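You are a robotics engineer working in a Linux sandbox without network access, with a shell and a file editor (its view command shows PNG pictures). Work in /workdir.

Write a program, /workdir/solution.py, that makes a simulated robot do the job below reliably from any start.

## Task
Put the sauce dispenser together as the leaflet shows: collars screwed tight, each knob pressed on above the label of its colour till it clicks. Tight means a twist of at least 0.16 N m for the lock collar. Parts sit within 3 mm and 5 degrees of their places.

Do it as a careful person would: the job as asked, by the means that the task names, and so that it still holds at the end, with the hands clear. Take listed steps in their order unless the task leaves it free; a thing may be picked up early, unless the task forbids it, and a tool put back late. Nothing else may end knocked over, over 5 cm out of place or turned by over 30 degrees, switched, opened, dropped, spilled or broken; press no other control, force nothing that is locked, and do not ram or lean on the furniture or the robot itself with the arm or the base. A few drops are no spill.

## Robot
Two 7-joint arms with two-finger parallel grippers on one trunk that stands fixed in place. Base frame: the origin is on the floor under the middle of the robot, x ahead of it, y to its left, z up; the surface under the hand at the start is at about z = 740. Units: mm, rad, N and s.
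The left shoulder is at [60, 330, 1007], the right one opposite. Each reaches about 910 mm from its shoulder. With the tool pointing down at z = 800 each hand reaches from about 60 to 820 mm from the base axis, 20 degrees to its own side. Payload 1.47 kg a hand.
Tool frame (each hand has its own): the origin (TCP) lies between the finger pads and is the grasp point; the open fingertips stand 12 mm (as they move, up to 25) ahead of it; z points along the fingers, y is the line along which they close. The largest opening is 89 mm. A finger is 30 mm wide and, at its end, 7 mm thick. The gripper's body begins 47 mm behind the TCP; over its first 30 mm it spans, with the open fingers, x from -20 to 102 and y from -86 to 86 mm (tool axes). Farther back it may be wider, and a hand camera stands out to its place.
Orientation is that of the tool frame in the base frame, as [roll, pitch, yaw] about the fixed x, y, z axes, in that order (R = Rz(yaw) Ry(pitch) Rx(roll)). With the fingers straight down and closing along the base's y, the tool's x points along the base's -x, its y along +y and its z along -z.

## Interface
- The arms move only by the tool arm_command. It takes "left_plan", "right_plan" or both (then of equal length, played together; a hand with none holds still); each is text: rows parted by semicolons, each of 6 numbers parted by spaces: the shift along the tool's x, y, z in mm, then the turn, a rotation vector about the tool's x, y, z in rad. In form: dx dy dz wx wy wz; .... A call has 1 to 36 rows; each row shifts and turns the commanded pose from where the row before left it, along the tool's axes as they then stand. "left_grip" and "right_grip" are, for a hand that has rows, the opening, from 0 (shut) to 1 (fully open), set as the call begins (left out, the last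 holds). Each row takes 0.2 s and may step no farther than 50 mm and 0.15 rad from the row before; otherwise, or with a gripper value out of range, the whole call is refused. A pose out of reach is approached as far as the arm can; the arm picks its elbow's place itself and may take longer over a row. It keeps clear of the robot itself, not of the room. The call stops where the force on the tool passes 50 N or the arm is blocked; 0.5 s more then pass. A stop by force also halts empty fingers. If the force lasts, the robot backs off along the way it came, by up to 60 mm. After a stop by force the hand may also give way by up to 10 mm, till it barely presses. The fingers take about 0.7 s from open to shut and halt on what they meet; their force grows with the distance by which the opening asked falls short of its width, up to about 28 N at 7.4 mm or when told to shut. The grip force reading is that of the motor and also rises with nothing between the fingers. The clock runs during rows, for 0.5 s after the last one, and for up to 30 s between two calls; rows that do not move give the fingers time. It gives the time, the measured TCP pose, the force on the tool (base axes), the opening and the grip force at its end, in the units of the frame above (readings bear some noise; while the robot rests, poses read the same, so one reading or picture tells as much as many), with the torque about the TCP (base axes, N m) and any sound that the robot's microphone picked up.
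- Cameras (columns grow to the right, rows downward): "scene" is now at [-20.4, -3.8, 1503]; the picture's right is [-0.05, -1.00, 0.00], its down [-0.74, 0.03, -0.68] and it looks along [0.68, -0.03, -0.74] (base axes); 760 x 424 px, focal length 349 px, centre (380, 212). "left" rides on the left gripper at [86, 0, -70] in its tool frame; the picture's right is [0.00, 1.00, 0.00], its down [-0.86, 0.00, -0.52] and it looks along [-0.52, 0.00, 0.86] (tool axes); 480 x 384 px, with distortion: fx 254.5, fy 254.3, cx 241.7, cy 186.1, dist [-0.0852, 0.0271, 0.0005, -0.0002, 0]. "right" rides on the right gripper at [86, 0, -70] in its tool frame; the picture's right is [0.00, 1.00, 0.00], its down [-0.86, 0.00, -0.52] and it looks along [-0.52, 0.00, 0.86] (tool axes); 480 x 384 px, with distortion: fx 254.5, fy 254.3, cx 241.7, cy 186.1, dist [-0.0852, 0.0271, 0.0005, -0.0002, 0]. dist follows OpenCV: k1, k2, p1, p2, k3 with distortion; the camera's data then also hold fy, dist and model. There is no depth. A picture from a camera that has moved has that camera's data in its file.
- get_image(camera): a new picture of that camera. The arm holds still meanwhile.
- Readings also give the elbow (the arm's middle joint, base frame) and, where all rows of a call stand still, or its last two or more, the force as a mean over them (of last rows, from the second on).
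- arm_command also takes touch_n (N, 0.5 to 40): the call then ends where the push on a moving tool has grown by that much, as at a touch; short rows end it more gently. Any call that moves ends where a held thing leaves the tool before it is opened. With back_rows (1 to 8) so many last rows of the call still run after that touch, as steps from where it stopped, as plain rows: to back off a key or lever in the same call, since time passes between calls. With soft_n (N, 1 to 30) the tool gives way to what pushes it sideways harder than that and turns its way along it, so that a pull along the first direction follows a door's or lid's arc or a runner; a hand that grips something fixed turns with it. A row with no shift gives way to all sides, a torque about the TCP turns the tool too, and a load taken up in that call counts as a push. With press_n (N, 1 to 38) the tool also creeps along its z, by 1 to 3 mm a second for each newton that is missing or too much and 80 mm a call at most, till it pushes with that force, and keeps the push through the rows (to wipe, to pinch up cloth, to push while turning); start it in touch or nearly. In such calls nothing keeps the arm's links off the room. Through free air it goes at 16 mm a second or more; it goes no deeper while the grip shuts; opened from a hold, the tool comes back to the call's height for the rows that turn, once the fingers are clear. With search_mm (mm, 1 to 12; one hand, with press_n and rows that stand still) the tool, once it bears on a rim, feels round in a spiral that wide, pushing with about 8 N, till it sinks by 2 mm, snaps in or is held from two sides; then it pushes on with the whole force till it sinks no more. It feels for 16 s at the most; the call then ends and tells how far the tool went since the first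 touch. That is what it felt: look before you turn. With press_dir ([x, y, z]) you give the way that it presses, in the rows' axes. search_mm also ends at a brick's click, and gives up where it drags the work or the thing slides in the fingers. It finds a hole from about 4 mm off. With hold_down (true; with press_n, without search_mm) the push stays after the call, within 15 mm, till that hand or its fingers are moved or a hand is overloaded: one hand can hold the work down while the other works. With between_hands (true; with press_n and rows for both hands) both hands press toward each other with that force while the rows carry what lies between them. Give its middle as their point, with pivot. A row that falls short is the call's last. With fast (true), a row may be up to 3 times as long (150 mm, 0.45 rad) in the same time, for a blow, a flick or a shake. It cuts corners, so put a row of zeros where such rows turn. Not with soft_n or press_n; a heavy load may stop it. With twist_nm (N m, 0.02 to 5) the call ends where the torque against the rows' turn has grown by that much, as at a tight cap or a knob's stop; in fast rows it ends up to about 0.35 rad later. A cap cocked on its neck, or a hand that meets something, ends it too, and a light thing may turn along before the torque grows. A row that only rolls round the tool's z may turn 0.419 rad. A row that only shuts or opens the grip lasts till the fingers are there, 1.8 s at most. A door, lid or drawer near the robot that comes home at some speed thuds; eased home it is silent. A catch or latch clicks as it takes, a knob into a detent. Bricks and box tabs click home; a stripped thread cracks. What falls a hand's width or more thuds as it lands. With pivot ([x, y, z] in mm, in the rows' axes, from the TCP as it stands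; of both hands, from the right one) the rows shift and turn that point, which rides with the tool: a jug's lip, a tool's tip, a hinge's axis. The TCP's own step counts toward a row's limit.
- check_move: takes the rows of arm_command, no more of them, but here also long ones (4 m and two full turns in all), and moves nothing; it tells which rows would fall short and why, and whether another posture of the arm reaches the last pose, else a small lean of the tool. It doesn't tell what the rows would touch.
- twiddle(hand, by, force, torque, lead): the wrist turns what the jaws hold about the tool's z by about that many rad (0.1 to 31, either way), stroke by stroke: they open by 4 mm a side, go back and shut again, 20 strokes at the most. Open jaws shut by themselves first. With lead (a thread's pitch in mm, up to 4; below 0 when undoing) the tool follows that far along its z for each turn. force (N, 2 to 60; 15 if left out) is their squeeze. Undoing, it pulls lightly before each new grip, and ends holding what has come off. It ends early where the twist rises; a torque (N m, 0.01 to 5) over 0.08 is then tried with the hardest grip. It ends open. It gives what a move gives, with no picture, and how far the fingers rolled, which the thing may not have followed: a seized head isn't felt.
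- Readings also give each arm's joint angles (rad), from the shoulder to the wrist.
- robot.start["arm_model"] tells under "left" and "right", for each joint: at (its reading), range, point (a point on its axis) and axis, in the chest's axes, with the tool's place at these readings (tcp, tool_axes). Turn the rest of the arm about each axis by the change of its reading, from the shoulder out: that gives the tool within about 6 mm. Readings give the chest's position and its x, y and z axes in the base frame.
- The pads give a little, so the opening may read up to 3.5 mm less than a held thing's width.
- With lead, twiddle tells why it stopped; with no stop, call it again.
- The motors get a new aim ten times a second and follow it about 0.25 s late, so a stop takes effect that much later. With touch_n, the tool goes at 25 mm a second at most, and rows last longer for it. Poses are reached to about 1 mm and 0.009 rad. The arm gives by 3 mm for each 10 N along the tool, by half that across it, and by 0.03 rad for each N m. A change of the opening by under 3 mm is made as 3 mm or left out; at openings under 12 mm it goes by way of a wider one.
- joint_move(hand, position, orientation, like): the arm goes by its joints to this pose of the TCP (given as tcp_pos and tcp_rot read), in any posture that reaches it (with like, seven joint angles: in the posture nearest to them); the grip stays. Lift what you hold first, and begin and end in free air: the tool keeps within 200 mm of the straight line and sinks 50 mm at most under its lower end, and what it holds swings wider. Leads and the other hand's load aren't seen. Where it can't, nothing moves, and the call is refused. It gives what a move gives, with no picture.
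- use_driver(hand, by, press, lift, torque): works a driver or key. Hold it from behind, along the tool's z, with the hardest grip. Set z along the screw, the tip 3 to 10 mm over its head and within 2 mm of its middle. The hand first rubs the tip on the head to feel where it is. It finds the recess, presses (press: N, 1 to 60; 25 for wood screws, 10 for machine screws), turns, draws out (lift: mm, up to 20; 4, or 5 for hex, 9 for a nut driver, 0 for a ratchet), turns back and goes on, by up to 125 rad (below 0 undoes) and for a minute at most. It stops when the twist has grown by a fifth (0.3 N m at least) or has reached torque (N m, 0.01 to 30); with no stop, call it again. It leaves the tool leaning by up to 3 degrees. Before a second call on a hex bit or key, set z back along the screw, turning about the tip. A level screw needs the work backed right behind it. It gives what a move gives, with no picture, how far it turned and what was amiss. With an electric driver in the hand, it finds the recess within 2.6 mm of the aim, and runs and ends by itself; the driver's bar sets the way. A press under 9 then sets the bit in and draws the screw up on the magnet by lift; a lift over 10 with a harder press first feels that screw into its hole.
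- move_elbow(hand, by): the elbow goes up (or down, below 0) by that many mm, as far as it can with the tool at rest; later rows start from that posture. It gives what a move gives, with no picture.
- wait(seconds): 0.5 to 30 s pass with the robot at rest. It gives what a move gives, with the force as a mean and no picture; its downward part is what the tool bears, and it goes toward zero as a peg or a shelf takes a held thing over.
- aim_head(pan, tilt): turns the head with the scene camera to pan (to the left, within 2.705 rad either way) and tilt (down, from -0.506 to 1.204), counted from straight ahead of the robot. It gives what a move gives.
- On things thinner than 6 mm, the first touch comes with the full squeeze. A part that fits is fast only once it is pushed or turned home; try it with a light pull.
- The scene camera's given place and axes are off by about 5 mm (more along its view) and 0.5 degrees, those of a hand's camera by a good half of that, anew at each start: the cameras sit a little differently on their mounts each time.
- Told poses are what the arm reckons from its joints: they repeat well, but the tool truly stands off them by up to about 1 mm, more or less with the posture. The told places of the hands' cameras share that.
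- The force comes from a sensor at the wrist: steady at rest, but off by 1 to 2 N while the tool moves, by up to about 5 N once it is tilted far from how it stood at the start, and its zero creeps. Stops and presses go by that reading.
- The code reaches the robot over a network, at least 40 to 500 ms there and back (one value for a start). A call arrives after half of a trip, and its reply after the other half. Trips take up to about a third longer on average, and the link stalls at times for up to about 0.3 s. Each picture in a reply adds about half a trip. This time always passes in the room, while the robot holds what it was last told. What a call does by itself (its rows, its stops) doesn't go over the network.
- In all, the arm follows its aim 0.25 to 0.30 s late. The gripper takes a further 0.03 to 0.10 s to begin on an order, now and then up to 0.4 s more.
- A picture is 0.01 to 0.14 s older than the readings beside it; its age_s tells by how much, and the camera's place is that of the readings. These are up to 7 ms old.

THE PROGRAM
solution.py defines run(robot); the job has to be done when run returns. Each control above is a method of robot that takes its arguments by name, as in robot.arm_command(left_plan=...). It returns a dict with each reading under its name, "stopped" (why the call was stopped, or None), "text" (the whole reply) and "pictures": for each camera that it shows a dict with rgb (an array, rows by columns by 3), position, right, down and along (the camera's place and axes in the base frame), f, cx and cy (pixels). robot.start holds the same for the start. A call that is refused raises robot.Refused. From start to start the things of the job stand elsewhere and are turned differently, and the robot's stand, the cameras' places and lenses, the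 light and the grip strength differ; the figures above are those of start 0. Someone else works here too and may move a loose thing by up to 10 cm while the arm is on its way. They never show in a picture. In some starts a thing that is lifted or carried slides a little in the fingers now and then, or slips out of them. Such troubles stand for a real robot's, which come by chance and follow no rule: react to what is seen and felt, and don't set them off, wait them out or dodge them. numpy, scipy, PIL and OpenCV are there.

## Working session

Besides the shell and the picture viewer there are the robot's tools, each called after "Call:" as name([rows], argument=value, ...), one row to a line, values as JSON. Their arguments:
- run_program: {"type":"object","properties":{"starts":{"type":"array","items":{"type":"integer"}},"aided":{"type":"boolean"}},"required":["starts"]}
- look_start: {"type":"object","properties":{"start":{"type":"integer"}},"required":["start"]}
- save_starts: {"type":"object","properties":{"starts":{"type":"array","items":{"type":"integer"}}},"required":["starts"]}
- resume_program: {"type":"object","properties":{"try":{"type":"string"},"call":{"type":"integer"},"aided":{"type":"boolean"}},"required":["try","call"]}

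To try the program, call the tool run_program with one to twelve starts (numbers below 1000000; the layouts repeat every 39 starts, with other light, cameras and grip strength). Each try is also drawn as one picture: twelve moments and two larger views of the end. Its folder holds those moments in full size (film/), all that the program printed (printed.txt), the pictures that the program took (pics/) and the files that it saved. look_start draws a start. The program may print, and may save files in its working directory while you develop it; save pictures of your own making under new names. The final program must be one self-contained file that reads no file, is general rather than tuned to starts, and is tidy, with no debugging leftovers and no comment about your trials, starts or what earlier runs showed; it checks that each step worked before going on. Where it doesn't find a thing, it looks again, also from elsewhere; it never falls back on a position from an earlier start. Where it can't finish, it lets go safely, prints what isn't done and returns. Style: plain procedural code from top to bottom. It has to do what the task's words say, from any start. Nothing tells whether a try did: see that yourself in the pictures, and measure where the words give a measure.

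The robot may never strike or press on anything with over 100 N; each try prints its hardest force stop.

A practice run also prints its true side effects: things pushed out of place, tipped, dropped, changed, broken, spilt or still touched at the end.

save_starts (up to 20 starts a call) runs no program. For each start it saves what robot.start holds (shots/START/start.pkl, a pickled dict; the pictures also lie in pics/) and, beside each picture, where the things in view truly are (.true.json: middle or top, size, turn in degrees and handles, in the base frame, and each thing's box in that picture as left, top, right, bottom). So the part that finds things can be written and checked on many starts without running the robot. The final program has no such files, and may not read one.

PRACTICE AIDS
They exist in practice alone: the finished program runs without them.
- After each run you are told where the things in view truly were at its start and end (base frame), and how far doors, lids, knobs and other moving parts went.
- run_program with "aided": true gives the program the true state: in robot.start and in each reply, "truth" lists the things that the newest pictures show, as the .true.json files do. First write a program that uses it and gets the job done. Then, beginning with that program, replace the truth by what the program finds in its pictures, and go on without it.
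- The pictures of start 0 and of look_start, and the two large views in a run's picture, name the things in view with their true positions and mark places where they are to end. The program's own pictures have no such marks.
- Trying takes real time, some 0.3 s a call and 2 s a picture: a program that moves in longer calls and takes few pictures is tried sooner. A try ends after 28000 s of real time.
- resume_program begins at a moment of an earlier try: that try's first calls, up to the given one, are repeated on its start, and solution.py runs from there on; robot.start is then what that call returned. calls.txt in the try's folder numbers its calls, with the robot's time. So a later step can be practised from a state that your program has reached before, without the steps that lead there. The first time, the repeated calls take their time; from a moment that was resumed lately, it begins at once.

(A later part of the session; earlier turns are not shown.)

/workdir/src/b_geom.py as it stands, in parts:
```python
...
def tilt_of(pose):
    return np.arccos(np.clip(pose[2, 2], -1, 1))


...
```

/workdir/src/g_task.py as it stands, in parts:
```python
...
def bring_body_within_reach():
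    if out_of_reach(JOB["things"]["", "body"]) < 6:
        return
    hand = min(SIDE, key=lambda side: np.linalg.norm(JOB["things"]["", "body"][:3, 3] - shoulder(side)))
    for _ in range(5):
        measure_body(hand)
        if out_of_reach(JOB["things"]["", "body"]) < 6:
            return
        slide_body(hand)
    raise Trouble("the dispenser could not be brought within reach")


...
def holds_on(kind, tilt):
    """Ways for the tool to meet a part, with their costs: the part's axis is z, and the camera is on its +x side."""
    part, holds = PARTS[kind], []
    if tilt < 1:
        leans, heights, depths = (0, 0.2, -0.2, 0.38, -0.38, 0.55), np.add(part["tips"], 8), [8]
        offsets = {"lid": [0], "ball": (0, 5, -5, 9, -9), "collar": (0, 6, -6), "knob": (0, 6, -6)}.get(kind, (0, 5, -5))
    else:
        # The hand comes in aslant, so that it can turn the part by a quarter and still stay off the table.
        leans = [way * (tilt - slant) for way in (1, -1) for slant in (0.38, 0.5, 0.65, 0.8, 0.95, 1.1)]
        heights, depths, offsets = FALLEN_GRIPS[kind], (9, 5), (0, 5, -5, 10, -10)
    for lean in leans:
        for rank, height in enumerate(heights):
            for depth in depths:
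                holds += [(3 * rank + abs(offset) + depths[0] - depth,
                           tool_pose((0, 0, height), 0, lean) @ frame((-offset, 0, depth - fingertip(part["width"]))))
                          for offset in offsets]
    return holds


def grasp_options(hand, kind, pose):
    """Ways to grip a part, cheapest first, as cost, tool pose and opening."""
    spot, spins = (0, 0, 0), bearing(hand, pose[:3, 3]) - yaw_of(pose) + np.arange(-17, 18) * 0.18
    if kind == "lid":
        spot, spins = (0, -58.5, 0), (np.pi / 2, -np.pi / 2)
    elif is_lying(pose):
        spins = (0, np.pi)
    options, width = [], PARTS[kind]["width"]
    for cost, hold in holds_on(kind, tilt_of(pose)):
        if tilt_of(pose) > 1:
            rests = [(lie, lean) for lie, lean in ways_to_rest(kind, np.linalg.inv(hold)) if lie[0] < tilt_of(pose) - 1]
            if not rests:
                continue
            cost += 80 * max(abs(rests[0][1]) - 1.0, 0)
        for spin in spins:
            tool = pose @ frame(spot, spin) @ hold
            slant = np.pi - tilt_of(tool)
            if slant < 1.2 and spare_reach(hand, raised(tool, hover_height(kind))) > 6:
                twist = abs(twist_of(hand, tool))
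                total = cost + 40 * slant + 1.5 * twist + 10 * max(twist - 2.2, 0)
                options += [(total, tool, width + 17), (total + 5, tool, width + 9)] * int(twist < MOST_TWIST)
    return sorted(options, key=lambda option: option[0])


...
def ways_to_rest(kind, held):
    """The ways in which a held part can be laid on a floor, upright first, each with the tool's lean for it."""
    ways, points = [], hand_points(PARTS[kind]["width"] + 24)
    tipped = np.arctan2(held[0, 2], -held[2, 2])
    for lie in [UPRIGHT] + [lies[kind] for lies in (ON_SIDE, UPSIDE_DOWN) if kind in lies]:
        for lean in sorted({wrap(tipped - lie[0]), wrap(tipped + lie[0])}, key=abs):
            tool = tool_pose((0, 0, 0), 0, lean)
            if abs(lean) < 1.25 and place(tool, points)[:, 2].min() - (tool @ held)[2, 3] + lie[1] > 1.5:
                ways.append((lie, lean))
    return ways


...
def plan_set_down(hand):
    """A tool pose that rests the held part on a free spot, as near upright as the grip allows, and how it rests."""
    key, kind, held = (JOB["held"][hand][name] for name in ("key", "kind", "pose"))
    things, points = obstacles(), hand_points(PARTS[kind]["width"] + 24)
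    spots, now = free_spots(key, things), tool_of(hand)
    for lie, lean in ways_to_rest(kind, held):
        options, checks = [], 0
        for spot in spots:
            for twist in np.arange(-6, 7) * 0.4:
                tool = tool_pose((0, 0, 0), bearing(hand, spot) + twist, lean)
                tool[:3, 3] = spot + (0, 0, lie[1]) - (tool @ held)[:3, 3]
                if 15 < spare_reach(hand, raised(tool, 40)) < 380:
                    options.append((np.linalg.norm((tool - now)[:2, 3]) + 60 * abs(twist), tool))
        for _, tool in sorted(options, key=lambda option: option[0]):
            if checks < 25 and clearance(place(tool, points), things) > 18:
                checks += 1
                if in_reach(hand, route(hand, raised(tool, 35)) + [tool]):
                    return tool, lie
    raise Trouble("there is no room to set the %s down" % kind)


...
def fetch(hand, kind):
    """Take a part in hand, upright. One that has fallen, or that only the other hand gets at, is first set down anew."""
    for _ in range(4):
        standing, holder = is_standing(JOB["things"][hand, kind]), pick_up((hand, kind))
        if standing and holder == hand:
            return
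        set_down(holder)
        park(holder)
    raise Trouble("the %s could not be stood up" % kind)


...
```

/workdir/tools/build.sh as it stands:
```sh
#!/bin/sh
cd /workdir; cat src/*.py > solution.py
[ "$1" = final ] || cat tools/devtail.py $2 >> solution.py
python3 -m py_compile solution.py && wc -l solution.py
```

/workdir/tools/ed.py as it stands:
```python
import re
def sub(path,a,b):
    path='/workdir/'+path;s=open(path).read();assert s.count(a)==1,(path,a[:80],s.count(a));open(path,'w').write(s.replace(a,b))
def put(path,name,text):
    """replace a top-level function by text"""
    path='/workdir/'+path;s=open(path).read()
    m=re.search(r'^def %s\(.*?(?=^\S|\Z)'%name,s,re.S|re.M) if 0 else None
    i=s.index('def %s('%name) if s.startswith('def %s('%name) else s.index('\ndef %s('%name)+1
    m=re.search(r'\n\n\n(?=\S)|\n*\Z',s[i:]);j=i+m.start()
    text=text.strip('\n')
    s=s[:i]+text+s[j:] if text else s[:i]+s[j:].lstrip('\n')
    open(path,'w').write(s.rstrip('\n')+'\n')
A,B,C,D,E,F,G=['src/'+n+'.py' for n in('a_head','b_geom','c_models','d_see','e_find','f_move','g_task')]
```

```bash
cd /workdir && cat > /tmp/e2.py <<'EOF'
exec(open('/workdir/tools/ed.py').read())
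sub(G,'''        # The hand comes in aslant, so that it can turn the part by a quarter and still stay off the table.
        leans = [way * (tilt - slant) for way in (1, -1) for slant in (0.38, 0.5, 0.65, 0.8, 0.95, 1.1)]''','''        # The hand comes in aslant, so that it can turn the part by a quarter and still stay off the table.
        # Where there is no room for that, it comes from above and first takes the part out into the open.
        leans = [way * (tilt - slant) for way in (1, -1) for slant in (0.38, 0.5, 0.65, 0.8, 0.95, 1.1, 0, -0.3)]''')
sub(G,'''            rests = [(lie, lean) for lie, lean in ways_to_rest(kind, np.linalg.inv(hold)) if lie[0] < tilt_of(pose) - 1]
            if not rests:
                continue
            cost += 80 * max(abs(rests[0][1]) - 1.0, 0)''','''            leans = [lean for lie, lean in ways_to_rest(kind, np.linalg.inv(hold)) if lie[0] < tilt_of(pose) - 1]
            cost += 80 * max(abs(leans[0]) - 1.0, 0) if leans else 100''')
sub(G,"+ lie[1] > 1.5:","+ lie[1] > -3:")
sub(G,'''                    options.append((np.linalg.norm((tool - now)[:2, 3]) + 60 * abs(twist), tool))''','''                    # A part that is laid on its side should point to the open side of the table.
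                    cost = np.linalg.norm((tool - now)[:2, 3]) + 60 * abs(twist) + 250 * (tool @ held)[0, 2]
                    options.append((cost, tool))''')
sub(G,'''    for _ in range(4):
        standing, holder''','''    for _ in range(5):
        standing, holder''')
EOF
python3 /tmp/e2.py; python3 /tmp/t2.py 2>&1 | sed 's/np.float64//g' | grep -E "^(knob|collar|plunger).* (0|3.14) |no grasp|knob 1.70"; tools/build.sh
```

```text
plunger 1.66 0 grasp [765.54  -3.14  -0.     0.  ] 0.6s [(1.66, (0.0), (1.66))] (array([376.3 , 189.42, 765.54,  -0.42,  -0.  ,   0.  ]), 'tilt 1.66 foot 753.8') 0.6s
plunger 1.66 3.14 grasp [770.34  -0.     0.65   0.  ] 0.4s [(0.0, (-1.01), (0.0)), (1.66, (0.65), (1.66))] (array([417.95, 127.95, 804.17,  -1.66,  -1.01,   0.  ]), 'tilt 0.00 foot 740.0') 0.9s
collar 1.57 0 grasp [776.56  -3.14  -0.     0.  ] 0.4s [(1.57, (0.0), (1.57))] (array([391.56, 290.99, 776.56,  -0.12,  -0.  ,   0.  ]), 'tilt 1.57 foot 762.1') 0.6s
collar 1.57 3.14 grasp [772.84  -0.     0.95   0.  ] 0.3s [(0.0, (-0.62), (0.0)), (1.57, (0.95), (1.57))] (array([399.26, 159.29, 763.52,  -1.64,  -0.62,   0.  ]), 'tilt 0.00 foot 740.0') 1.1s
collar 3.14 0 grasp [769.5  -1.7  -0.5   0. ] 1.0s [(1.57, (1.07), (1.57)), (3.14, (-0.5), (3.14))] (array([398.98,  62.45, 762.18,  -1.49,   1.07,   0.  ]), 'tilt 1.57 foot 762.1') 1.1s
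collar 3.14 1.57 grasp [769.5   -1.62  -0.5    0.  ] 1.0s [(1.57, (1.07), (1.57)), (3.14, (-0.5), (3.14))] (array([398.98,  62.45, 762.18,  -1.49,   1.07,   0.  ]), 'tilt 1.57 foot 762.1') 1.1s
collar 3.14 3.14 grasp [769.5  -1.7  -0.5   0. ] 0.9s [(1.57, (1.07), (1.57)), (3.14, (-0.5), (3.14))] (array([398.98,  62.45, 762.18,  -1.49,   1.07,   0.  ]), 'tilt 1.57 foot 762.1') 1.1s
collar 3.14 -1.57 grasp [769.5   -1.61  -0.5    0.  ] 1.0s [(1.57, (1.07), (1.57)), (3.14, (-0.5), (3.14))] (array([398.98,  62.45, 762.18,  -1.49,   1.07,   0.  ]), 'tilt 1.57 foot 762.1') 1.1s
knob 1.70 0 grasp [771.73  -3.14  -0.     0.  ] 0.3s [(1.7, (0.0), (1.7))] (array([410.73, 248.3 , 771.73,   0.18,  -0.  ,   0.  ]), 'tilt 1.70 foot 757.7') 0.6s
knob 1.70 1.57 grasp [770.97   1.57  -0.5    0.  ] 0.4s [(0.0, (1.2), (0.0)), (1.7, (-0.5), (1.7))] (array([427.34,  40.  , 761.14,  -0.67,   1.2 ,   0.  ]), 'tilt 0.00 foot 740.0') 0.6s
knob 1.70 3.14 grasp [770.97  -3.14  -0.5    0.  ] 0.3s [(0.0, (1.2), (0.0)), (1.7, (-0.5), (1.7))] (array([427.34,  40.  , 761.14,  -0.67,   1.2 ,   0.  ]), 'tilt 0.00 foot 740.0') 0.5s
knob 1.70 -1.57 grasp [770.97  -1.57  -0.5    0.  ] 0.3s [(0.0, (1.2), (0.0)), (1.7, (-0.5), (1.7))] (array([427.34,  40.  , 761.14,  -0.67,   1.2 ,   0.  ]), 'tilt 0.00 foot 740.0') 0.6s
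knob 3.14 0 grasp [770.38  -1.7   -0.38   0.  ] 0.9s [(1.7, (1.06), (1.7)), (3.14, (-0.38), (3.14))] (array([400.15, 197.39, 765.86,  -1.59,   1.06,   0.  ]), 'tilt 1.70 foot 757.7') 1.0s
knob 3.14 1.57 grasp [770.38  -1.62  -0.38   0.  ] 0.9s [(1.7, (1.06), (1.7)), (3.14, (-0.38), (3.14))] (array([400.15, 197.39, 765.86,  -1.59,   1.06,   0.  ]), 'tilt 1.70 foot 757.7') 1.0s
knob 3.14 3.14 grasp [770.38  -1.7   -0.38   0.  ] 0.9s [(1.7, (1.06), (1.7)), (3.14, (-0.38), (3.14))] (array([400.15, 197.39, 765.86,  -1.59,   1.06,   0.  ]), 'tilt 1.70 foot 757.7') 1.0s
knob 3.14 -1.57 grasp [770.38  -1.61  -0.38   0.  ] 0.9s [(1.7, (1.06), (1.7)), (3.14, (-0.38), (3.14))] (array([400.15, 197.39, 765.86,  -1.59,   1.06,   0.  ]), 'tilt 1.70 foot 757.7') 1.0s
1920 solution.py
```

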